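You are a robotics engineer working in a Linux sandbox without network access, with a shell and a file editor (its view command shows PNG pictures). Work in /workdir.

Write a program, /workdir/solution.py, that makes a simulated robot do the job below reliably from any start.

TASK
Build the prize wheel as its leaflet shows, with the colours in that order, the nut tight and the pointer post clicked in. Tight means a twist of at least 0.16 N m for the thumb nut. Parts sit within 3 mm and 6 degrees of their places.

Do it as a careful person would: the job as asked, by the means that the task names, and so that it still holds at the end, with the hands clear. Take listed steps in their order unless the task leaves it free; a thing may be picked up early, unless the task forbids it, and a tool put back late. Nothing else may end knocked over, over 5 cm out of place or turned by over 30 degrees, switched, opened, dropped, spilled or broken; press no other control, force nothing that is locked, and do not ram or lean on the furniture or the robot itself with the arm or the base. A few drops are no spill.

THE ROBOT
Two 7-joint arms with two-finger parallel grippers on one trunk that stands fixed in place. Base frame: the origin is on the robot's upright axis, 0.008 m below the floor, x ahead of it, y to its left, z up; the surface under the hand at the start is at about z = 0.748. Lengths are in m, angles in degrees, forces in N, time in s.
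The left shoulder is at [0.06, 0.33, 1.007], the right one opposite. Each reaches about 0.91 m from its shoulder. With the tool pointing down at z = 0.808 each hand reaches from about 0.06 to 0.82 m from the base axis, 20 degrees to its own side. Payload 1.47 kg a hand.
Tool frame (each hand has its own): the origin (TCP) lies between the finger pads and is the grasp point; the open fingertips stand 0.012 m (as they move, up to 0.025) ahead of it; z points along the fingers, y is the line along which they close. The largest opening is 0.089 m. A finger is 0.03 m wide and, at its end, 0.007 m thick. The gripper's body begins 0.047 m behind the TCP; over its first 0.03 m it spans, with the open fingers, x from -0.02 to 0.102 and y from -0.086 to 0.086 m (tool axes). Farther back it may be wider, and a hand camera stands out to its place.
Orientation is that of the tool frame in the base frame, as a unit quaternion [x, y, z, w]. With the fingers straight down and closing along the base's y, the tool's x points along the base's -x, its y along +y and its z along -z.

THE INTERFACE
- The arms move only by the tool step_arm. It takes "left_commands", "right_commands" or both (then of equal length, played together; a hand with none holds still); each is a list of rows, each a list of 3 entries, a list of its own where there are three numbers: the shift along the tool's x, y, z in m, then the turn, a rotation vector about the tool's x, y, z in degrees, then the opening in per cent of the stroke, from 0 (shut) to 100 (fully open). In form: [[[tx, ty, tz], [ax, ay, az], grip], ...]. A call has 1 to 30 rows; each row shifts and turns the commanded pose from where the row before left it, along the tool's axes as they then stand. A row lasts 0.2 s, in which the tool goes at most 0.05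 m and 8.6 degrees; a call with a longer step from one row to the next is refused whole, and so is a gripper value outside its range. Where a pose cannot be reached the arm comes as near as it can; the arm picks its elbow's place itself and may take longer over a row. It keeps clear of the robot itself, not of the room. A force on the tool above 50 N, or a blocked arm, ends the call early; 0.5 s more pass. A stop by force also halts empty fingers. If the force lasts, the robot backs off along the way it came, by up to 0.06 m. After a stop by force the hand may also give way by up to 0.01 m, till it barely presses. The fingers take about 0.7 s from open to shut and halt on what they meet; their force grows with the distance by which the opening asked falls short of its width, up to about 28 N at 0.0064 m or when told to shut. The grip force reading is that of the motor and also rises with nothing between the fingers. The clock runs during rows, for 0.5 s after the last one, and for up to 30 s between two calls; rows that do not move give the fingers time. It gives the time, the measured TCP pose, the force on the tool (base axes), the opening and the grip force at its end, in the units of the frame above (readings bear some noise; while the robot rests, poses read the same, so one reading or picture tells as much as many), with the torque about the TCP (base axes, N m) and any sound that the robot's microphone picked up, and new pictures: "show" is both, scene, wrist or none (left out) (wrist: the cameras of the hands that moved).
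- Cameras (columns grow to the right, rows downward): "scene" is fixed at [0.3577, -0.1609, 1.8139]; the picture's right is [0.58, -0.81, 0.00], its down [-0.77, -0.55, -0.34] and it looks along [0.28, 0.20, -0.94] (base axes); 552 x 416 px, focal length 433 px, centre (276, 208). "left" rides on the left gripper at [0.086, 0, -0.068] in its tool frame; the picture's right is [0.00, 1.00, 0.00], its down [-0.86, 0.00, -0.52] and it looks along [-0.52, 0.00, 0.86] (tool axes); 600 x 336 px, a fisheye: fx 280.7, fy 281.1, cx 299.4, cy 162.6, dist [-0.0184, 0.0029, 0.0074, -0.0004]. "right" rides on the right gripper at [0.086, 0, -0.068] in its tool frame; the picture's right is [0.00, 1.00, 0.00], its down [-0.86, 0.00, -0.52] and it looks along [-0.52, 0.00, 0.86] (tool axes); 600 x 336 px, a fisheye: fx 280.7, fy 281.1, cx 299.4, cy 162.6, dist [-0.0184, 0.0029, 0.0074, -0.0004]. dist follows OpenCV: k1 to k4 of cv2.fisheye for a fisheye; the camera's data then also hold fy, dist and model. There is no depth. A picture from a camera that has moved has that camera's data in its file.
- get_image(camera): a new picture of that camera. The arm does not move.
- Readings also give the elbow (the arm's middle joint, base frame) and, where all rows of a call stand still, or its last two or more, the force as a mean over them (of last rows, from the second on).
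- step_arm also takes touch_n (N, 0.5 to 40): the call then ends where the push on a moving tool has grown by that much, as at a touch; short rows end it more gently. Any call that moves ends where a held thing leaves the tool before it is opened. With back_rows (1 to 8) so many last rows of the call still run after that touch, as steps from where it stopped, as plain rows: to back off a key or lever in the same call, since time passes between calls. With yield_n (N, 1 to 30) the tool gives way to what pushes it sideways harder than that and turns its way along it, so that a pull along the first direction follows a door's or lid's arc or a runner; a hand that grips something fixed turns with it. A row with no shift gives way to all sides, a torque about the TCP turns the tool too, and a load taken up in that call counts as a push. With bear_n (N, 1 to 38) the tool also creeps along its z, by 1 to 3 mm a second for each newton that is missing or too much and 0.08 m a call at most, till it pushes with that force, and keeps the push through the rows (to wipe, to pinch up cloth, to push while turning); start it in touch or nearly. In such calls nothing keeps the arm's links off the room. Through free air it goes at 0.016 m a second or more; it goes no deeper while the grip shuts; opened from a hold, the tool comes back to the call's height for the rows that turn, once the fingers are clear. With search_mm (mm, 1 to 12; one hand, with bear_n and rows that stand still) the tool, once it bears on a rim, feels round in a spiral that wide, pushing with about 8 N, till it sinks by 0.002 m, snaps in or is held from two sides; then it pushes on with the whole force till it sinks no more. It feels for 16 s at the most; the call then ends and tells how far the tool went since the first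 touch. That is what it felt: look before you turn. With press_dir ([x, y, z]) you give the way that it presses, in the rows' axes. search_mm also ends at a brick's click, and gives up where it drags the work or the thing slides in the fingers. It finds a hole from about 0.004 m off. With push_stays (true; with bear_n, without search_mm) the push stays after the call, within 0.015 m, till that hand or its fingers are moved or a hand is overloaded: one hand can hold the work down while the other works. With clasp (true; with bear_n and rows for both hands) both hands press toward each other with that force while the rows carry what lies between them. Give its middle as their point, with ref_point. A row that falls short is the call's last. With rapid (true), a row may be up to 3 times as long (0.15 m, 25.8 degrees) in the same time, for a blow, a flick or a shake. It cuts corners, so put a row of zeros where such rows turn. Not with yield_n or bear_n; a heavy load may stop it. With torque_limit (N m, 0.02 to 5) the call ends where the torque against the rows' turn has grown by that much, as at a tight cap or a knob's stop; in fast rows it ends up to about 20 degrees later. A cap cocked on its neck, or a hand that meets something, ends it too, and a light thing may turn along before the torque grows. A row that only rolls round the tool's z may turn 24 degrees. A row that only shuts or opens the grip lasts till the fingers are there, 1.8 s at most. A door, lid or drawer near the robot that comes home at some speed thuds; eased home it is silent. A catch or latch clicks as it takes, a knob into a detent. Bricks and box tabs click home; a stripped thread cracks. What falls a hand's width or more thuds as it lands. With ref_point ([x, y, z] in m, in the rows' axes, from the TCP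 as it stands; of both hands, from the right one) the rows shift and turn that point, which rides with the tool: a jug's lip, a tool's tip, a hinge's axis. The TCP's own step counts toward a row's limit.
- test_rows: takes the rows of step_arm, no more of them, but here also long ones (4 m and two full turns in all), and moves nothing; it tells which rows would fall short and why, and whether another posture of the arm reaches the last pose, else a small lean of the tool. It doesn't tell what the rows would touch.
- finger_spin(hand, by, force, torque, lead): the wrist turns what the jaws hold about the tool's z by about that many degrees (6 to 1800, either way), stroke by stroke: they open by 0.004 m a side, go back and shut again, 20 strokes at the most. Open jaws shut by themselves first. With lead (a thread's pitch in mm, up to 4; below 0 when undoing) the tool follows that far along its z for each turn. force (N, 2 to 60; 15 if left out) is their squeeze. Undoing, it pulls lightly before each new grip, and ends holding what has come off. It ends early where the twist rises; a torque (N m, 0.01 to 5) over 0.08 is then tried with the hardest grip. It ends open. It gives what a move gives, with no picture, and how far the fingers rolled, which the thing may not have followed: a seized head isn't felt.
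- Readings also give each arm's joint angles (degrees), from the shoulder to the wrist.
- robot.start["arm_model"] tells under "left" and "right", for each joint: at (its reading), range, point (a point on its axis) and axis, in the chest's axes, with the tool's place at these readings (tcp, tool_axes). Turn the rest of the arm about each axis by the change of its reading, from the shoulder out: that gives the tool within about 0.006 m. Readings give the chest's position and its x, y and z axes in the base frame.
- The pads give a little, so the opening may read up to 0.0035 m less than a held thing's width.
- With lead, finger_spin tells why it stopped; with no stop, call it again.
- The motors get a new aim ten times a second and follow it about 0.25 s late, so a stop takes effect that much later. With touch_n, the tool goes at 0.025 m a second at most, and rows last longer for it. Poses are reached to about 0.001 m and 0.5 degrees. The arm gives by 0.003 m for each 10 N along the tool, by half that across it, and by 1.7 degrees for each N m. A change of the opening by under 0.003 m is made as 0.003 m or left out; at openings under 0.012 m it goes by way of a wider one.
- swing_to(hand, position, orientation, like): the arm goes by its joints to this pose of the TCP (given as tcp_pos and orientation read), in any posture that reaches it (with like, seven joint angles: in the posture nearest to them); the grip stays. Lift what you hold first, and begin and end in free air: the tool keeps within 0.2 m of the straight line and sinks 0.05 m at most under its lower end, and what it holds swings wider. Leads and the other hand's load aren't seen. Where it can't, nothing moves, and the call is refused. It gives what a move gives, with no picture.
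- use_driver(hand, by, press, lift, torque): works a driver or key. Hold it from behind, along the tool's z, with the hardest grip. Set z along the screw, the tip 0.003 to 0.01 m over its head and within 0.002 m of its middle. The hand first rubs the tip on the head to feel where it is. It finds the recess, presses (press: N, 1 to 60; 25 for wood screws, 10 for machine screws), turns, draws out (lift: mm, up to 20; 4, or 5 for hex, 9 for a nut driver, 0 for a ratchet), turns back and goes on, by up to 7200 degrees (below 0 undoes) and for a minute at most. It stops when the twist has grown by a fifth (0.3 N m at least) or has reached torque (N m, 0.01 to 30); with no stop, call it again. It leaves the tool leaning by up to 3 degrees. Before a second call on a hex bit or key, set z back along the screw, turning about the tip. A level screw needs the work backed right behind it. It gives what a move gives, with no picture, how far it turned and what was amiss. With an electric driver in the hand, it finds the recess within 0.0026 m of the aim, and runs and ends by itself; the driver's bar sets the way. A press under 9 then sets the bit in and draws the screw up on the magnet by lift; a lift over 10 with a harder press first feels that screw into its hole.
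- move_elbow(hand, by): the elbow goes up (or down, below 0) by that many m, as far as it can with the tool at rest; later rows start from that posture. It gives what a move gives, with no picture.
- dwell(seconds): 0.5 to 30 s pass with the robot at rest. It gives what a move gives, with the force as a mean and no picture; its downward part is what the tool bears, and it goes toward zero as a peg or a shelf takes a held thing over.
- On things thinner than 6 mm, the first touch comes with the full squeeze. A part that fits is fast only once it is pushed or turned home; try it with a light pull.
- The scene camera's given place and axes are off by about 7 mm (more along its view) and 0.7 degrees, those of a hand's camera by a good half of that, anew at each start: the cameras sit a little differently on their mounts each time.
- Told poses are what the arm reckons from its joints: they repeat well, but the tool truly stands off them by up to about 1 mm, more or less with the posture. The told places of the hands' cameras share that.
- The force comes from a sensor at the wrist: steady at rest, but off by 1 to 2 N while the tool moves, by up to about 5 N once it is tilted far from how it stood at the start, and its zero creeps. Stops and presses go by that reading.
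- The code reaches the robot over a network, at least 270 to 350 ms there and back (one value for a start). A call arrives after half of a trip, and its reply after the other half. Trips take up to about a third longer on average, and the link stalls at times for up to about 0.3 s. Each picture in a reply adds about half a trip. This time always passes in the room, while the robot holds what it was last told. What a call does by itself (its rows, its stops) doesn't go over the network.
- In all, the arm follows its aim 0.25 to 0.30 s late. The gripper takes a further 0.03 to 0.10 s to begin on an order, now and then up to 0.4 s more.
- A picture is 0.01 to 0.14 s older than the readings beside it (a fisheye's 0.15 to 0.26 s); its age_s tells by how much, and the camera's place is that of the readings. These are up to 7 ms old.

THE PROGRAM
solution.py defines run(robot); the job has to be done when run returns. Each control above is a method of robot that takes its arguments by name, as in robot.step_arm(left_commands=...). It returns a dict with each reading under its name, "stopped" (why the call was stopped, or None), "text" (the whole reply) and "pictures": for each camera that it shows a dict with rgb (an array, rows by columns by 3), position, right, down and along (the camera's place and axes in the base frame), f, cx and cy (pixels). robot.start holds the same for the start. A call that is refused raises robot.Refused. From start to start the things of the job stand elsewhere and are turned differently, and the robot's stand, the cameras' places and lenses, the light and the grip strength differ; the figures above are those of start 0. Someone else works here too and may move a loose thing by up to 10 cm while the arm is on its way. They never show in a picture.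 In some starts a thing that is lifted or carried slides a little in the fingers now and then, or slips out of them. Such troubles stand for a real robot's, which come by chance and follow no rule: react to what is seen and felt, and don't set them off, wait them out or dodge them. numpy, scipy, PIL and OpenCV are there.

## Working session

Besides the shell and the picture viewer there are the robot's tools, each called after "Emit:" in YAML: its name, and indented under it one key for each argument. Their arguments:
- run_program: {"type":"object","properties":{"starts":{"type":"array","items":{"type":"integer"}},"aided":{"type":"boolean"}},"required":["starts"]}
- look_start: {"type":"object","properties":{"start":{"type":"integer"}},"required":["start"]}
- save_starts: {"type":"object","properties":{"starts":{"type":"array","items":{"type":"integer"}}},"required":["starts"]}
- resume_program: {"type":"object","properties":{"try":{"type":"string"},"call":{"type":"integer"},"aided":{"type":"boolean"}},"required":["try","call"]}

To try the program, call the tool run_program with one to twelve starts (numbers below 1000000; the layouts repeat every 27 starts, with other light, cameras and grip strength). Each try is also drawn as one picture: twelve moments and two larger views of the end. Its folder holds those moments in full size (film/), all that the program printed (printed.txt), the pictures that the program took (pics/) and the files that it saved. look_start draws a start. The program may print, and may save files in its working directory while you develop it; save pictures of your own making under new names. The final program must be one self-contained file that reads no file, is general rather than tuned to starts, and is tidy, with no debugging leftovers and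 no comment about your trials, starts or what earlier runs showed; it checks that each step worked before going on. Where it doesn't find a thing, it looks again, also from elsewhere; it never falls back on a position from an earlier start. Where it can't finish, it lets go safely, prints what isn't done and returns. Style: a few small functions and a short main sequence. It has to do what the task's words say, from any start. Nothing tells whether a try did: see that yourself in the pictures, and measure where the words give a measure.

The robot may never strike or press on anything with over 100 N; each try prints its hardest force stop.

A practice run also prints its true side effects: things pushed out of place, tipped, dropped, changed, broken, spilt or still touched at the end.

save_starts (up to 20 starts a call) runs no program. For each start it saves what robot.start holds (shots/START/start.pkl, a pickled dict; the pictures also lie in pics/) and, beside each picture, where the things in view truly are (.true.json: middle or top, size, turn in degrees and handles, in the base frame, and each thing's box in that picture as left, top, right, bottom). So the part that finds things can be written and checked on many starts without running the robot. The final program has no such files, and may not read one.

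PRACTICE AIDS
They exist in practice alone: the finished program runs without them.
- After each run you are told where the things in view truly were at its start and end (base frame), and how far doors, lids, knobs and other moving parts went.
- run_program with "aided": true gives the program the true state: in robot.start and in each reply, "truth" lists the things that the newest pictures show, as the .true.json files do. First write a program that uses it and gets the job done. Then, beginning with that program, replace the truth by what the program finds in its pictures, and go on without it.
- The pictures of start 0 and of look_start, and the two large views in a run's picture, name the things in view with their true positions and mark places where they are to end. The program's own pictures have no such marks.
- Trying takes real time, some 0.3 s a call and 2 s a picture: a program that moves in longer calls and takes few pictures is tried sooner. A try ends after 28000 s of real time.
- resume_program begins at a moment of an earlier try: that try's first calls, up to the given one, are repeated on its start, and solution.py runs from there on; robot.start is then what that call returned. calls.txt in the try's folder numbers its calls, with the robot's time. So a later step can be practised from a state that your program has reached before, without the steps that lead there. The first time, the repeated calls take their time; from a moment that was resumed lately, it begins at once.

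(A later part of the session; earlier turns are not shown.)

```bash
cd /workdir && cat mk.sh lg.sh ed.py && wc -l src/*.py && cat src/a_camera.py src/b_parts.py
```

```text
#!/bin/bash
# mk.sh [final | runs/X/state_N.pkl]
cd /workdir; cat src/[a-y]_*.py > solution.py; [ "$1" = final ] || cat src/z_dev.py >> solution.py
python - "$1" <<'P'
import sys,ast,pickle,re
s=open('/workdir/solution.py').read(); a=sys.argv[1]
if a.endswith('.pkl'):
    d=pickle.load(open(a,'rb')); d['n']=int(re.search(r'state_(\d+)',a)[1]); s=s.replace('_RESUME = None','_RESUME = %r'%pickle.dumps(d)); open('/workdir/solution.py','w').write(s)
ast.parse(s); print(s.count('\n'),'lines')
P
#!/bin/bash
# lg.sh run from [to]
L=$(ls -d /workdir/runs/$1*/ | tail -1)log.txt
sed -n "/$2/,/${3:-ZZZZ}/p" $L | grep -v "^   #.* swing [lr] .*\] *$\|^> \|  place" | sed 's/; the commanded pose.*//; s/; the comm.*//; s/the force on the tool changed by as much as was asked/TOUCH/; s/ (\(left\|right\) hand)//; s/the \(left\|right\) tool went since the first touch/went/; s/ step_//; s/stopped in //; s/^   //' | tr -d "'{}\"" | tr -s ' ' | cut -c1-${W:-190}
def sub(p,a,b,n=1):
    p='/workdir/src/'+p if '/' not in p else p
    s=open(p).read(); assert s.count(a)>=1,(p,a); assert n==0 or s.count(a)==n,(p,a,s.count(a)); open(p,'w').write(s.replace(a,b))
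def fn(p,name,new,indent=''):
    import re
    p='/workdir/src/'+p; s=open(p).read(); a=s.index(indent+'def '+name+'('); 
    m=re.search(r'\n\n\n' if not indent else r'\n\n(?=    def |\n)|\n\Z',s[a:]); b=a+m.start() if m else len(s)-1
    open(p,'w').write(s[:a]+new.strip('\n')+s[b:])
  119 src/a_camera.py
   87 src/b_parts.py
  145 src/c_vision.py
  102 src/d_arm.py
  242 src/e_bench.py
  263 src/f_job.py
  109 src/z_dev.py
 1067 total
"""Builds the prize wheel. Lengths are in mm and angles in degrees; a pose is a 4x4 matrix in the base frame."""
from collections import namedtuple

import cv2
import numpy as np
from numpy.linalg import inv, norm
from scipy.spatial import ConvexHull
from scipy.spatial.transform import Rotation


class Trouble(Exception):
    """A step did not work out."""


# ---------------------------------------------------------------- poses

def frame(shift=(0, 0, 0), turn=(0, 0, 0)):
    pose = np.eye(4)
    pose[:3, :3], pose[:3, 3] = cv2.Rodrigues(np.radians(turn))[0], shift
    return pose


def flat(x=0, y=0, z=0, yaw=0):
    return frame((x, y, z), (0, 0, yaw))


def tool_pose(x, y, z, yaw, tilt):
    """The tool pointing down with its camera toward yaw, the fingers leaning that way by tilt."""
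    return flat(x, y, z, yaw) @ frame(turn=(180, 0, 0)) @ frame(turn=(0, tilt, 0))


def raised(pose, height):
    return flat(z=height) @ pose


def about(pivot, change):
    """The motion that shifts and turns by change in the pivot's axes."""
    return pivot @ frame(change[:3], change[3:]) @ inv(pivot)


def between(start, end):
    """The shift and the turn that lead from start to end, in the axes of start."""
    step = inv(start) @ end
    return step[:3, 3], Rotation.from_matrix(step[:3, :3]).as_rotvec(degrees=True)


def apply(pose, points):
    return np.asarray(points) @ pose[:3, :3].T + pose[:3, 3]


def bearing_of(vector):
    return np.degrees(np.arctan2(vector[1], vector[0]))


def yaw_of(pose):
    return bearing_of(pose[:, 0])


def wrap(angle, period=360):
    return (angle + period / 2) % period - period / 2


def apart(a, b):
    return norm(a[:2, 3] - b[:2, 3])


def unit(vectors):
    return vectors / (norm(vectors, axis=-1, keepdims=True) + 1e-12)


def lattice(*axes):
    return np.stack(np.meshgrid(*axes, indexing='ij'), -1).reshape(-1, len(axes)).astype(float)


def fingertip(opening):
    """How far the fingertips stand ahead of the TCP."""
    return np.sqrt(55 ** 2 - (opening / 2 - 9) ** 2) - 30


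# ---------------------------------------------------------------- pictures

class View:
    """A picture from an arm's camera."""

    def __init__(self, picture, arm):
        self.lens, self.mount, self.bias = picture, arm.mount, arm.bias
        self.told = frame(np.multiply(picture['position'], 1000))
        self.told[:3, :3] = np.transpose([picture[axis] for axis in ('right', 'down', 'along')])
        rgb = cv2.GaussianBlur(np.float32(picture['rgb']) / 255, (0, 0), 0.7)
        self.lab, self.tone = cv2.cvtColor(rgb, cv2.COLOR_RGB2Lab), np.log(rgb + 0.02)
        self.clear = np.zeros(rgb.shape[:2], np.uint8)
        cv2.circle(self.clear[3:-20], (int(picture['cx']), int(picture['cy'])), 275, 1, -1)
        margin = 0.5 if arm.mount.any() else 7
        pad, tip, half = arm.opening / 2 - margin, fingertip(arm.opening) + margin, 15 + margin
        finger = np.vstack([lattice((-half, half), (pad, pad + 2 * margin + thick), [tip - back]) for thick, back in ((8, 0), (18, 52))])
        knuckle = lattice((-20, 20), (pad + 4, pad + 48), (-47, tip - 42))
        for part in (finger, knuckle, finger * (1, -1, 1), knuckle * (1, -1, 1)):
            cv2.fillConvexPoly(self.clear, cv2.convexHull(np.int32(self.project(apply(arm.pose, part)))), 0)

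    def camera(self):
        return frame(self.bias) @ self.told @ frame(self.mount[:3], self.mount[3:])

    def shows(self, points):
        return sample(self.clear, self.project(points)[None], cv2.INTER_NEAREST)[0] > 0

    def tones(self, points):
        """The colours of those of the points that it shows."""
        return sample(self.tone, self.project(points)[None])[0, self.shows(points)]

    def project(self, points):
        x, y, z = np.moveaxis(apply(inv(self.camera()), points), -1, 0)
        radius = np.hypot(x, y) + 1e-9
        angle = np.arctan2(radius, z)
        scale = angle * np.polyval([*self.lens['dist'][::-1], 1], angle ** 2) / radius
        return np.stack([self.lens['cx'] + self.lens['f'] * scale * x, self.lens['cy'] + self.lens['fy'] * scale * y], -1)


def sample(image, pixels, method=cv2.INTER_LINEAR):
    return cv2.remap(image, np.float32(pixels), None, method)


# ---------------------------------------------------------------- the kit

def ring(radius, count=32):
    angles = np.arange(count) * 2 * np.pi / count
    return radius / np.cos(np.pi / count) * np.c_[np.cos(angles), np.sin(angles)]


def oblong(length, width, x=0, yaw=0):
    corners = np.array([(-1, -1, 0), (1, -1, 0), (1, 1, 0), (-1, 1, 0)]) * (length / 2, width / 2, 0)
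    return apply(flat(yaw=yaw) @ flat(x), corners)[:, :2]


def level(outline, height):
    return np.c_[outline, np.full(len(outline), height)]


class Shape:
    """Convex prisms (outline, bottom, top), further edges (outline, heights), and fillers: prisms whose edges don't show.

    It looks the same after a turn by period (0: round). Its grips tell, for turns of the hand about its z axis,
    its width between the pads, how far above its underside the fingertips stay, and what speaks against that grip.
    """

    def __init__(self, prisms, lines=(), period=360, grips=(), fillers=(), stand=np.eye(4)):
        self.period, self.grips = period, grips
        loops = [level(outline, height) for outline, *heights in [*prisms, *lines] for height in heights]
        sides = [side for loop in loops for side in zip(loop, np.roll(loop, -1, 0))]
        for outline, bottom, top in prisms:
            if len(outline) < 5 and top - bottom > 10:
                sides += zip(level(outline, bottom), level(outline, top))
        marks = [(a + (b - a) * (i + 0.5) / count, unit(b - a)) for a, b in sides
                 for count in [max(1, int(norm(b - a) ** 0.6 - 1))] for i in range(count)]
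        self.points = apply(stand, [point for point, _ in marks])
        self.ahead = apply(stand, [point + 0.1 * tangent for point, tangent in marks])
        self.corners = [apply(stand, np.vstack([level(outline, z) for z in heights])) for outline, *heights in [*prisms, *fillers]]
        faces = [np.unique(ConvexHull(corners).equations.round(5), axis=0) for corners in self.corners]
        self.faces, self.firsts = np.vstack(faces), np.cumsum([0] + [len(f) for f in faces[:-1]])
        self.radius, self.height = np.hypot(*np.vstack(self.corners)[:, :2].T).max(), self.points[:, 2].max()


class Thing:
    def __init__(self, name, shape, colour):
        self.name, self.shape, self.colour, self.pose = name, shape, colour, None

    def outside(self, points):
        """How far the points lie outside each of its faces."""
        return apply(inv(self.pose), points) @ self.shape.faces[:, :3].T + self.shape.faces[:, 3]

    def distance(self, points):
        return np.maximum.reduceat(self.outside(points), self.shape.firsts, 1).min(1)

    def hides(self, points, eye):
        near, far = self.outside(points) + 0.2, self.outside([eye]) + 0.2
        crossing = near / (near - far + 1e-9)
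        enter = np.maximum.reduceat(np.where(near > far, crossing, 0), self.shape.firsts, 1)
        leave = np.minimum.reduceat(np.where(near > far, 1, crossing), self.shape.firsts, 1)
        return (np.maximum(enter, 0) < leave).any(1)


def all_round(width, floor, blind=0):
    """Grips on a round shank; blind is the drawback of having the camera on the side of the x axis."""
    return [(turn, width, floor, blind * max(np.cos(np.radians(turn)), 0)) for turn in range(0, 360, 15)]


def by_faces(turn, width, floor, drawback=0, skews=(0,)):
    return [(turn + side + skew, width, floor, drawback + abs(skew) * 1.5) for side in (0, 180) for skew in skews]


PEG_RADIUS, SOCKET_RADIUS, SPINDLE_TOP = 88.8, 125.7, 70
FOOT = Shape([(ring(79.8, 60), 0, 10), (oblong(62, 30, 108.5), 0, 7), (oblong(23.8, 28, SOCKET_RADIUS), 0, 23),
              (ring(4, 12), 0, SPINDLE_TOP)], [(oblong(14.3, 19.4, SOCKET_RADIUS), 23)])
BEARING = Shape([(ring(19.8), 0, 10)], [(ring(4.2, 12), 10)], 0, all_round(39.8, 1.5))
DISC = Shape([(ring(16), 5, 27)] + [(oblong(86, 3, 59, 22.5 + 45 * k), 5, 9) for k in range(8)],
             [(ring(104.8, 60), 0, 9), (ring(101.7, 60), 5, 9), (ring(4.2, 12), 27)], 45, all_round(32, 11.5),
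             [(ring(104.8, 60), 0, 5)] + [(oblong(3.1, 11.5, 103.25, 3 + 6 * k), 0, 9) for k in range(60)])
WEDGE = Shape([(np.array([(20.2, 6.4), (20.2, -6.4), *[(100 * np.cos(a), 100 * np.sin(a)) for a in np.linspace(-0.376, 0.376, 9)]])
                - (PEG_RADIUS, 0), 0, 6), (ring(6, 10), 0, 24)], grips=all_round(12, 8.5, 6))
COVER = Shape([(ring(25.8), 0, 18)], [(ring(4.2, 12), 18)], 0, all_round(51.8, 3))
NUT = Shape([(ring(14.3), 3, 16)], [(ring(4.2, 12), 16)], 0, all_round(29, 3))
POST = Shape([(oblong(12, 18), 0, 56), (oblong(6, 9.3), 56, 69)], period=180, grips=by_faces(0, 18, 32))
POINTER = Shape([(oblong(22, 24), 0, 16), (np.array([(11, -11), (51.5, 0), (11, 11)]), 0, 4)], [(oblong(7, 10), 16)],
                grips=by_faces(0, 24, 2, 0, (0, -12, 12, -24, 24)) + by_faces(90, 22, 6, 15, (0, -12, 12, -24, 24)))
HOLDER = Shape([(oblong(40, 80), 0, 14)], period=180)
LEAFLET = Shape([(np.array([(-96, 0), (97, 0), (38, 265)]), -210, 210)], stand=frame(turn=(90, 0, 0)))
LEAFLET_HEM = Shape([(oblong(24, 424, -85), 0, 1)])
```

```bash
cd /workdir && cat src/c_vision.py src/d_arm.py
```

```text
# ---------------------------------------------------------------- measuring by edges

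def visible_edges(view, things, others):
    """Points on the things' edges that the view can show, and points a little further along those edges."""
    points = np.vstack([apply(thing.pose, thing.shape.points) for thing in things])
    ahead = np.vstack([apply(thing.pose, thing.shape.ahead) for thing in things])
    shown = view.shows(points)
    for thing in {*things, *others}:
        shown[shown] = ~thing.hides(points[shown], view.camera()[:3, 3])
    return points[shown], ahead[shown]


def edge_peaks(view, pixels, across, reach):
    """The four strongest colour steps on a line through each pixel: where they lie and how much they count."""
    steps = np.arange(-reach - 1, reach + 1.1, 0.5)
    line = pixels[:, None] + steps[:, None] * across[:, None]
    strip = sum(sample(view.lab, line + across[:, None, ::-1] * (k, -k), cv2.INTER_CUBIC) for k in (-1, 0, 1)) / 3
    slope = norm(strip[:, 2:] - strip[:, :-2], axis=2)
    before, here, after = slope[:, :-2], slope[:, 1:-1], slope[:, 2:]
    peak = here * (here >= before) * (here > after) * sample(view.clear, line[:, 2:-2], cv2.INTER_NEAREST)
    place = steps[2:-2] + np.clip((before - after) / np.minimum(before - 2 * here + after, -1e-6), -1, 1) / 4
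    best = np.argsort(-peak, 1)[:, :4]
    strength = np.take_along_axis(peak, best, 1) ** 2
    return np.take_along_axis(place, best, 1), strength / (strength + 6)


def best_match(slopes, places, weights, reach):
    """The unknowns (in units of their spread) that put the most points on edges, and each point's match."""
    guesses = np.random.default_rng(0).uniform(-1.2, 1.2, (40, slopes.shape[1]))
    guesses[0] = 0
    for blur in np.geomspace(max(reach / 6, 0.7), 0.7, 10):
        misses = places - (guesses @ slopes.T)[..., None]
        matches = weights * np.exp(-0.5 * (misses / blur) ** 2)
        miss, match = np.take_along_axis(misses, matches.argmax(2)[..., None], 2)[..., 0], matches.max(2)
        stiffness = slopes.T * match[:, None] @ slopes + np.eye(slopes.shape[1])
        guesses += np.linalg.solve(stiffness, (match * miss @ slopes - guesses)[..., None])[..., 0]
    best = np.argmax(match.sum(1) - (guesses ** 2).sum(1))
    return guesses[best], match[best]


def fit(views, things, spread, others=(), pivot=None, mount_spread=(0,) * 6):
    """Moves the things as one until their edges lie on those in the views, and gives the share that do.

    spread bounds the shift and the turn in the pivot's axes; with mount_spread the camera's mount is fitted too.
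    """
    pivot = things[0].pose if pivot is None else pivot
    spread = np.array([*spread, *mount_spread], float)
    for share in (1, 0.5, 0.25):
        changes, rows = np.diag(spread * share)[spread > 0], []
        for view in views:
            points, ahead = visible_edges(view, things, others)
            if len(points) < 12:
                continue
            pixels = view.project(points)
            across = unit(view.project(ahead) - pixels)[:, ::-1] * (1, -1)
            moves = [about(view.camera(), -change[6:]) @ about(pivot, change[:6]) for change in changes / 100]
            slopes = np.transpose([((view.project(apply(move, points)) - pixels) * across).sum(1) * 100 for move in moves])
            reach = int(min(2 + 1.3 * norm(slopes, axis=1).max(), 40))
            rows.append((slopes, *edge_peaks(view, pixels, across, reach)))
        if not rows:
            return 0
        amounts, match = best_match(*map(np.vstack, zip(*rows)), reach)
        change = amounts @ changes
        views[0].mount += change[6:]
        for thing in things:
            thing.pose = about(pivot, change[:6]) @ thing.pose
    return match.mean()


# ---------------------------------------------------------------- finding by colour and outline

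# Bounds of hue, chroma and lightness, all taken against the table's own colour.
COLOURS = {
    'red': ((15, 48), (0.35, 9), (-9, 9)),
    'yellow': ((68, 100), (0.35, 9), (-9, 9)),
    'green': ((125, 178), (0.18, 9), (-9, 9)),
    'blue': ((-140, -90), (0.12, 9), (-9, 9)),
    'wood': ((52, 71), (0.3, 0.9), (-9, 9)),
    'black': ((-180, 180), (0, 0.25), (-9, 0)),
    'white': ((35, 90), (0.09, 0.3), (-0.2, 9)),
    'steel': ((20, 100), (0.05, 0.35), (-0.7, 9)),
    'table': ((-180, 180), (0, 0.06), (-0.6, 0.25)),
}
CELL = 2


def edge_field(image, faint):
    """Two channels that tell the direction of the edges in an image, whatever their contrast."""
    across, down = (np.atleast_3d(cv2.Scharr(image, -1, *order)) / 32 for order in ((1, 0), (0, 1)))
    field = np.dstack([(across ** 2 - down ** 2).sum(2), (2 * across * down).sum(2)])
    return field / (norm(field, axis=2, keepdims=True) + np.float32(faint ** 2))


def overlap(image, pattern):
    return cv2.filter2D(image, -1, pattern, borderType=cv2.BORDER_CONSTANT)


def has_colour(tone, colour):
    red, green, blue = np.moveaxis(tone, -1, 0)
    tint = (red - green, (red + green) / 2 - blue)
    hue, chroma, lightness = bearing_of(tint), np.hypot(*tint), (red + green + blue) / 3
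    inside = np.all([(low <= value) & (value <= high) for value, (low, high) in zip((hue, chroma, lightness), COLOURS[colour])], 0)
    glare = (lightness > 0.2) & (chroma < 0.3) & (colour in ('steel', 'white'))
    return inside | glare


class Plan:
    """What some views show in a level plane, as seen from straight above."""

    def __init__(self, views, middle, half):
        xs, ys = (np.arange(-h, h, CELL) + m for h, m in zip(half, middle))
        self.points = lattice(xs, ys, [middle[2]]).reshape(len(xs), len(ys), 3)
        tone = edges = total = 0
        for view in views:
            pixels = view.project(self.points)
            weight = sample(view.clear, pixels, cv2.INTER_NEAREST) * unit(view.camera()[:3, 3] - self.points)[..., 2] ** 12
            weight = np.float32(weight[..., None])
            image = sample(view.tone, pixels)
            tone, edges, total = tone + weight * image, edges + weight * edge_field(image, 0.04), total + weight
        self.seen, self.edges = total[..., 0] > 1e-7, cv2.GaussianBlur(edges / (total + 1e-12), (0, 0), 0.7)
        self.tone = tone / (total + 1e-12)

    def mask(self, colour):
        """Where the colour is; black counts by its depth, so that it stands out from a shadow too."""
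        return np.float32(has_colour(self.tone, colour) * self.seen * (-2 * self.tone.mean(2) if colour == 'black' else 1))

    def best_place(self, shape, colour, allowed, turns=None):
        """Where among the allowed places a shape's colour and outline suit best: a score up to 1, x, y and the turn."""
        turns = np.arange(0, shape.period or 1, 6) if turns is None else turns
        mask, half, found = self.mask(colour), int(shape.radius / CELL) + 8, []
        for turn in turns:
            inside = np.zeros((2 * half + 1,) * 2, np.float32)
            for corners in shape.corners:
                outline = apply(flat(yaw=turn), corners)[:, 1::-1] / CELL + half
                cv2.fillConvexPoly(inside, cv2.convexHull(np.int32(outline * 16)), 1, shift=4)
            around = cv2.dilate(inside, np.ones((11, 11))) - cv2.dilate(inside, np.ones((5, 5)))
            rim = edge_field(cv2.GaussianBlur(inside, (0, 0), 0.8), 0.4)
            rim /= norm(rim, axis=2).sum()
            filled = overlap(mask, inside / inside.sum() - around / around.sum()).clip(0, 1)
            edged = sum(map(overlap, cv2.split(self.edges), cv2.split(rim))).clip(0)
            score = allowed * np.sqrt(filled * edged) / overlap(np.float32(self.seen), inside / inside.sum()).clip(0.7)
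            found.append((score.max(), *self.points.reshape(-1, 3)[score.argmax(), :2], turn))
        return max(found)


# ---------------------------------------------------------------- the arms

FULL_OPENING = 88.8
UPPER_ARM, FOREARM, WRIST_OFFSET, HAND_LENGTH = 297.7, 351.2, 76, 247
HAND_BODY = np.vstack([lattice((50, 68, 86, 104), (-20, 0, 20), (-47, -75, -102))]
                      + [level(ring(40, 12) * (0.8 if z > -100 else 1, 1.1), z) for z in range(-75, -300, -35)])


def finger_points(opening):
    tip = fingertip(opening)
    sections = [(15, 0, tip), (15, 7, tip), (15, 10, tip - 15), (15, 13, tip - 30), (17, 22, tip - 45), (20, 42, -47), (20, 42, -77)]
    return np.vstack([lattice((-half, 0, half), (-opening / 2 - out, opening / 2 + out), [z]) for half, out, z in sections])


class Arm:
    def __init__(self, robot, hand):
        self.robot, self.hand, self.side = robot, hand, 1 if hand == 'left' else -1
        self.shoulder = np.add(robot.start['chest position'], robot.start['arm_model'][hand]['point'][0]) * 1000
        self.mount, self.bias, self.table_tone = np.zeros(6), np.zeros(3), 0
        self.grip, self.load, self.hold = FULL_OPENING, None, None
        self.read(robot.start)

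    def read(self, reply, aim=None):
        """Takes in a reply. Rows count from the aim, which is the measured pose unless a plain move ran to its end."""
        turn = Rotation.from_quat(reply[self.hand + '_orientation']).as_rotvec(degrees=True)
        self.pose = frame(np.multiply(reply[self.hand + '_tcp_pos'], 1000) + self.bias, turn)
        self.aim = self.pose if aim is None or reply['stopped'] else aim
        self.opening, self.roll = reply[self.hand + '_grip_width'] * 1000, self.side * reply[self.hand + '_joint angles'][6]
        if self.load:
            self.load.pose = self.pose @ self.hold
            if self.opening < 6 or 'left the' in (reply['stopped'] or ''):
                name, self.load = self.load.name, None
                raise Trouble(f'the {name} slipped out')
        return reply

    def posture(self, pose):
        """The joint angles with the elbow up for this pose, the wrist's place and the reach that is to spare."""
        along, camera_side = pose[:3, 2], pose[:3, 0]
        flange = pose[:3, 3] - HAND_LENGTH * along - self.shoulder
        out = unit(flange * (1, 1, 0))
        offset = unit(out - along * (out @ along))
        wrist = flange - WRIST_OFFSET * offset
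        span = np.clip(norm(wrist), 60, UPPER_ARM + FOREARM - 1)
        elbow = 22.9 + np.degrees(np.arccos((span ** 2 - UPPER_ARM ** 2 - FOREARM ** 2) / (2 * UPPER_ARM * FOREARM)))
        lift = 10.2 + np.degrees(np.arccos((span ** 2 + UPPER_ARM ** 2 - FOREARM ** 2) / (2 * span * UPPER_ARM)))
        lean = bearing_of((wrist[2], wrist @ out)) - lift
        pitch = 180 - bearing_of((-along[2], along @ out)) - lean - elbow
        roll = bearing_of((offset @ camera_side, np.cross(camera_side, offset) @ along))
        joints = [-self.side * bearing_of(out), lean, 0, elbow, 0, pitch, self.side * roll]
        return joints, wrist + self.shoulder, min(UPPER_ARM + FOREARM - norm(wrist), norm(wrist) - 175)

    def azimuth(self, place):
        return bearing_of(place[:2] - self.shoulder[:2])

    def body(self, pose, opening):
        """Points on the hand and the wrist at this pose."""
        wrist = self.posture(pose)[1]
        housing = lattice((-50, 0, 50), self.side * np.array([-50, 10, 70, 125]), (-48, 48))
        return np.vstack([apply(pose, finger_points(opening)), apply(pose, HAND_BODY), apply(flat(*wrist, self.azimuth(wrist)), housing)])

    def swing(self, pose):
        try:
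            reply = self.robot.swing_to(hand=self.hand, position=((pose[:3, 3] - self.bias) / 1000).tolist(),
                                        orientation=Rotation.from_matrix(pose[:3, :3]).as_quat().tolist(),
                                        like=np.clip(self.posture(pose)[0], -174, 174).tolist())
        except self.robot.Refused as refusal:
            raise Trouble(f'the {self.hand} arm cannot go there: {refusal}') from None
        self.read(reply, pose)
        if norm(between(self.pose, pose)[0]) > 8:
            raise Trouble(f'the {self.hand} arm was held up')

    def follow(self, poses, **options):
        """Moves through the poses, one row each."""
        steps = [between(start, end) for start, end in zip([self.aim, *poses], poses)]
        rows = [[(shift / 1000).tolist(), turn.tolist(), 100 * min(self.grip / FULL_OPENING, 1)] for shift, turn in steps]
        reply = self.robot.step_arm(**{self.hand + '_commands': rows}, **options)
        return self.read(reply, None if 'bear_n' in options else poses[-1])

    def line(self, goal, step=15, **options):
        shift, turn = between(self.aim, goal)
        count = int(np.clip(max(norm(shift) / step, norm(turn) / 5) + 1, 1, 30))
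        return self.follow([self.aim @ frame(shift * share, turn * share) for share in np.linspace(0, 1, count + 1)[1:]], **options)

    def touches(self, goal, step=2, force=3):
        """Moves toward the goal and tells whether it met something on the way."""
        return bool(self.line(goal, step, touch_n=force)['stopped'])

    def press(self, force, **options):
        return self.follow([self.aim] * 10, bear_n=force, press_dir=(-self.aim[2, :3]).tolist(), **options)

    def jaws(self, opening):
        self.grip = opening
        self.follow([self.aim])

    def release(self):
        self.load = None
        self.jaws(self.opening + 12)

    def view(self):
        return View(self.follow([self.aim] * 2, show='wrist')['pictures'][self.hand], self)
```

```bash
cd /workdir && cat src/e_bench.py
```

```text
# ---------------------------------------------------------------- the bench and the ways across it

WEDGE_COLOURS = ('red', 'yellow', 'green', 'blue')


class Bench:
    """What is known of the work place. Things are listed in the order in which they are best told apart."""

    def __init__(self, robot):
        self.arms = [Arm(robot, 'right'), Arm(robot, 'left')]
        self.top, self.axes, self.half_width = 745, flat(), 500
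        self.foot, self.disc = Thing('foot', FOOT, 'black'), Thing('disc', DISC, 'white')
        self.leaflet, self.holder = Thing('leaflet', LEAFLET, 'white'), Thing('holder', HOLDER, 'wood')
        self.wedges = [Thing(colour + ' wedge', WEDGE, colour) for colour in WEDGE_COLOURS * 2]
        self.cover, self.pointer = Thing('cover', COVER, 'yellow'), Thing('pointer', POINTER, 'red')
        self.bearing, self.nut = Thing('bearing', BEARING, 'steel'), Thing('nut', NUT, 'black')
        self.post = Thing('post', POST, 'steel')
        self.things = [self.foot, self.disc, self.leaflet, *self.wedges, self.cover, self.holder, self.post,
                       self.pointer, self.bearing, self.nut]
        self.built = [self.foot]

    def others(self, *things):
        return [thing for thing in self.things if thing.pose is not None and thing not in things]

    def wheel(self):
        return [thing for thing in self.built if thing in (self.disc, *self.wedges, self.cover)]

    def beyond(self, points):
        """How far the points lie over a neighbour's place."""
        return abs(apply(inv(self.axes), points)[..., 1]) - self.half_width

    def room(self, points, *ignored, limit=40):
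        """How far each point is from the nearest thing."""
        room = np.full(len(points), float(limit))
        for thing in self.others(*ignored):
            local = apply(inv(thing.pose), points)
            near = (norm(local[:, :2], axis=1) < thing.shape.radius + limit) & (local[:, 2] < thing.shape.height + limit)
            room[near] = np.minimum(room[near], thing.distance(points[near]))
        return room

    def clearance(self, points, *ignored):
        """The least distance of the points from the things and from what the neighbours may have standing there."""
        neighbours = np.maximum(45 - self.beyond(points), points[:, 2] - self.top - 170)
        return min(self.room(points, *ignored).min(), neighbours.min())

    def bare_spots(self, margin, *ignored):
        spots = lattice(np.arange(300, 800, 10), np.arange(-400, 450, 10), [self.top])
        return spots[(self.room(spots, *ignored, limit=margin) >= margin) & (self.beyond(spots) < -margin)]

    def free_spot(self, margin, *ignored):
        """A bare spot that both hands reach with ease."""
        spots = self.bare_spots(margin, *ignored)
        if not len(spots):
            raise Trouble('there is no room on the table')
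        return spots[norm(spots[:, :2] - (500, 0), axis=1).argmin()]


def stance(arm, pose, roll=None):
    """The numbers that tool_pose takes, the yaw counted through as the wrist's roll is."""
    roll = arm.side * arm.posture(pose)[0][6] if roll is None else roll
    near = arm.azimuth(pose[:3, 3]) + roll
    return np.array([*pose[:3, 3], near + wrap(bearing_of(pose[:, 1]) + 90 - near), bearing_of((-pose[2, 2], pose[2, 0]))])


def clear_route(bench, arm, corners):
    """Stops along the corners, raised as little as keeps the hand and its load off everything; None if there are none."""
    def swept(start, end):
        poses = [tool_pose(*place) for place in np.linspace(start, end, 2 + int(max(abs(end - start) / (15, 15, 30, 10, 10))))]
        load = [apply(pose @ arm.hold, arm.load.shape.points) for pose in poses if arm.load]
        return bench.clearance(np.vstack([arm.body(pose, arm.opening) for pose in poses] + load), arm.load)

    stride, turn, margin = (130, 45, 16) if arm.load else (220, 90, 30)
    stops = corners[:1]
    for start, end in zip(corners, corners[1:]):
        legs = np.ceil(max(norm((end - start)[:3]) / stride, abs(end - start)[3] / turn))
        stops += list(np.linspace(start, end, int(legs) + 1)[1:])
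    up, lifts = np.eye(5)[2], []
    for start, end in zip(stops, stops[1:]):
        needed = min([margin] + [swept(stop, stop) - 2 for stop in (start, end) if stop is stops[0] or stop is stops[-1]])
        lifts.append(next((lift for lift in (0, 12, 25, 40, 60, 90, 130, 180, 240, 300)
                           if swept(start + lift * up, end + lift * up) >= needed), None))
    if None in lifts:
        return None
    route = [stop + max(before, after) * up for stop, before, after in zip(stops, [0, *lifts], [*lifts, 0])]
    route = route[0 if lifts[0] else 1:] + (stops[-1:] if lifts[-1] else [])
    return route if all(arm.posture(tool_pose(*stop))[2] > 3 for stop in route) else None


def travel(bench, arm, goal):
    """Goes to a pose by the shortest clear way, drawing back toward the robot first or last if need be."""
    start, end, back = stance(arm, arm.pose, arm.roll), stance(arm, goal), -np.eye(5)[0]
    if max(abs(end - start)) < 3:
        return
    routes = []
    for first, last in sorted(lattice((0, 90, 200), (0, 90, 200)), key=sum):
        if not routes or min(routes)[0] > norm((end - start)[:3]) + 100:
            route = clear_route(bench, arm, [start, start + first * back, end + last * back, end])
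            if route:
                routes.append((norm(np.diff([start, *route], axis=0)[:, :3], axis=1).sum(), len(routes), route))
    if not routes:
        raise Trouble(f'the {arm.hand} arm has no clear way')
    for stop in min(routes)[2]:
        arm.swing(tool_pose(*stop))


def park(bench, arm):
    travel(bench, arm, tool_pose(360, 500 * arm.side, bench.top + 330, 30 * arm.side, 0))


def go(bench, arm, goal):
    for other in bench.arms:
        if other is not arm:
            park(bench, other)
    travel(bench, arm, goal)


def look(bench, arm, pose=None):
    """A view from that pose, with its colours taken against the bare table's."""
    if pose is not None:
        go(bench, arm, pose)
    view = arm.view()
    table = view.tones(bench.bare_spots(15))
    if len(table) > 20:
        arm.table_tone = np.median(table, 0)
    view.tone -= arm.table_tone
    return view


# ---------------------------------------------------------------- getting to know the bench

def overview(bench, arm, aside=240):
    return [look(bench, arm, tool_pose(x, aside * arm.side, bench.top + 335, 0, tilt)) for x, tilt in ((460, 10), (580, 22), (680, 35))]


def whole_plan(bench, views):
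    return Plan(views, (620, 40, bench.top + 8), (420, 620))


def find_borders(bench, plan):
    """The work place is the widest stretch of the table's colour; its sides run where that stretch is narrowest."""
    table = cv2.morphologyEx(np.uint8(plan.mask('table')), cv2.MORPH_OPEN, np.ones((7, 7)))
    _, labels, stats, _ = cv2.connectedComponentsWithStats(table)
    outline = cv2.convexHull(np.float32(plan.points[labels == 1 + stats[1:, cv2.CC_STAT_AREA].argmax(), :2]))[:, 0]
    axes = min((flat(yaw=yaw) for yaw in np.arange(-20, 20, 0.25)), key=lambda axes: np.ptp(outline @ axes[:2, 1]))
    across = outline @ axes[:2, 1]
    bench.axes, bench.half_width = axes @ flat(y=(across.max() + across.min()) / 2), np.ptp(across) / 2


def find(bench, thing, plan, views):
    """Looks for a thing on the table where no other one is, and tells whether it was found."""
    if thing is bench.post:
        thing.pose = None if bench.holder.pose is None else raised(bench.holder.pose, 4)
        return thing.pose is not None
    places = plan.points.reshape(-1, 3) * (1, 1, 0) + (0, 0, bench.top + 2)
    allowed = (bench.room(places, thing, limit=5) >= 5) & (bench.beyond(places) < (-150 if thing is bench.leaflet else 40))
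    shape, turns = (LEAFLET_HEM, range(-24, 25, 2)) if thing is bench.leaflet else (thing.shape, None)
    score, x, y, yaw = plan.best_place(shape, thing.colour, allowed.reshape(plan.seen.shape), turns)
    before, thing.pose = thing.pose, flat(x, y, bench.top, yaw)
    spread = (10, 25, 0, 0, 0, 3) if thing is bench.leaflet else (6, 6, 0, 0, 0, {0: 0, 45: 20}.get(shape.period, 6))
    if (score > 0.55 or thing is bench.leaflet) and fit(views, [thing], spread, bench.others()) > 0.25:
        return True
    thing.pose = before
    return False


def find_all(bench, views, things):
    """Looks for the things afresh and gives those that it misses."""
    plan = whole_plan(bench, views)
    for thing in things:
        thing.pose = None
    return [thing for thing in things if not find(bench, thing, plan, views)]


def feel_table(bench, arm):
    x, y, _ = bench.free_spot(60)
    arm.jaws(20)
    above = tool_pose(x, y, bench.top + 25 + fingertip(20), arm.azimuth(np.array([x, y])), 0)
    go(bench, arm, raised(above, 40))
    arm.line(above)
    if not arm.touches(raised(above, -58)):
        raise Trouble('the table was not felt')
    height = arm.pose[2, 3] - fingertip(arm.opening)
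    arm.line(raised(above, 40))
    arm.jaws(FULL_OPENING)
    return height


def calibrate(bench, arm, far_views):
    """Finds how the camera sits on the hand from views of the foot from all round."""
    out = bench.foot.pose[:2, 3] - arm.shoulder[:2]
    x, y = arm.shoulder[:2] + unit(out) * min(norm(out) - 30, 680)
    views = [look(bench, arm, tool_pose(x, y, bench.top + 140, bearing_of(out) + roll, tilt))
             for roll, tilt in ((-130, 0), (-65, 0), (0, 25), (65, 0), (130, 0))]
    if fit(far_views + views, [bench.foot], (10, 10, 0, 0, 0, 5), mount_spread=(6, 6, 15, 1, 1, 1)) < 0.5:
        raise Trouble(f'the {arm.hand} camera does not agree with itself')


def survey(bench):
    views = {arm: overview(bench, arm) for arm in bench.arms[::-1]}
    all_views = sum(views.values(), [])
    find_borders(bench, whole_plan(bench, all_views))
    find_all(bench, all_views, bench.things)
    for arm in bench.arms:
        height, spindle = feel_table(bench, arm), bench.foot.pose[:2, 3]
        if arm is bench.arms[0]:
            for thing in bench.others():
                thing.pose = raised(thing.pose, height - bench.top)
            bench.top = height
        arm.bias[2] += bench.top - height
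        calibrate(bench, arm, views[arm])
        if arm is not bench.arms[0]:
            arm.bias[:2] += spindle - bench.foot.pose[:2, 3]
            bench.foot.pose[:2, 3] = spindle
    find_borders(bench, whole_plan(bench, all_views))
    missing = find_all(bench, all_views, bench.things[1:])
    if missing:
        raise Trouble('not found: ' + ', '.join(thing.name for thing in missing))
    return all_views


def colours_round(view, middle, radii):
    """The colours of a wheel's eight fields, anticlockwise from its x axis; None unless each clearly comes twice."""
    colours = []
    for field in range(8):
        points = np.array([(middle @ flat(yaw=45 * field + turn) @ flat(radius))[:3, 3] for radius in radii for turn in (-10, -5, 0, 5, 10)])
        tones = view.tones(points)
        colours += [colour for colour in WEDGE_COLOURS if has_colour(tones, colour).sum() > 0.5 * len(points)]
    return colours if sorted(colours) == sorted(WEDGE_COLOURS * 2) else None


def read_leaflet(bench):
    """The colours in the leaflet's view from above, anticlockwise from the pointer."""
    arm = bench.arms[0]
    for back, aside in ((170, -126), (200, -170), (190, -70)):
        view = look(bench, arm, bench.leaflet.pose @ tool_pose(-back, aside, 160, 0, 40))
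        drawing = bench.leaflet.pose @ flat(-96) @ frame(turn=(0, -63.2, 0)) @ flat(44, -126)
        colours = colours_round(view, drawing, (13, 16, 19, 22, 25))
        if colours:
            return colours
    raise Trouble('the leaflet could not be read')
```

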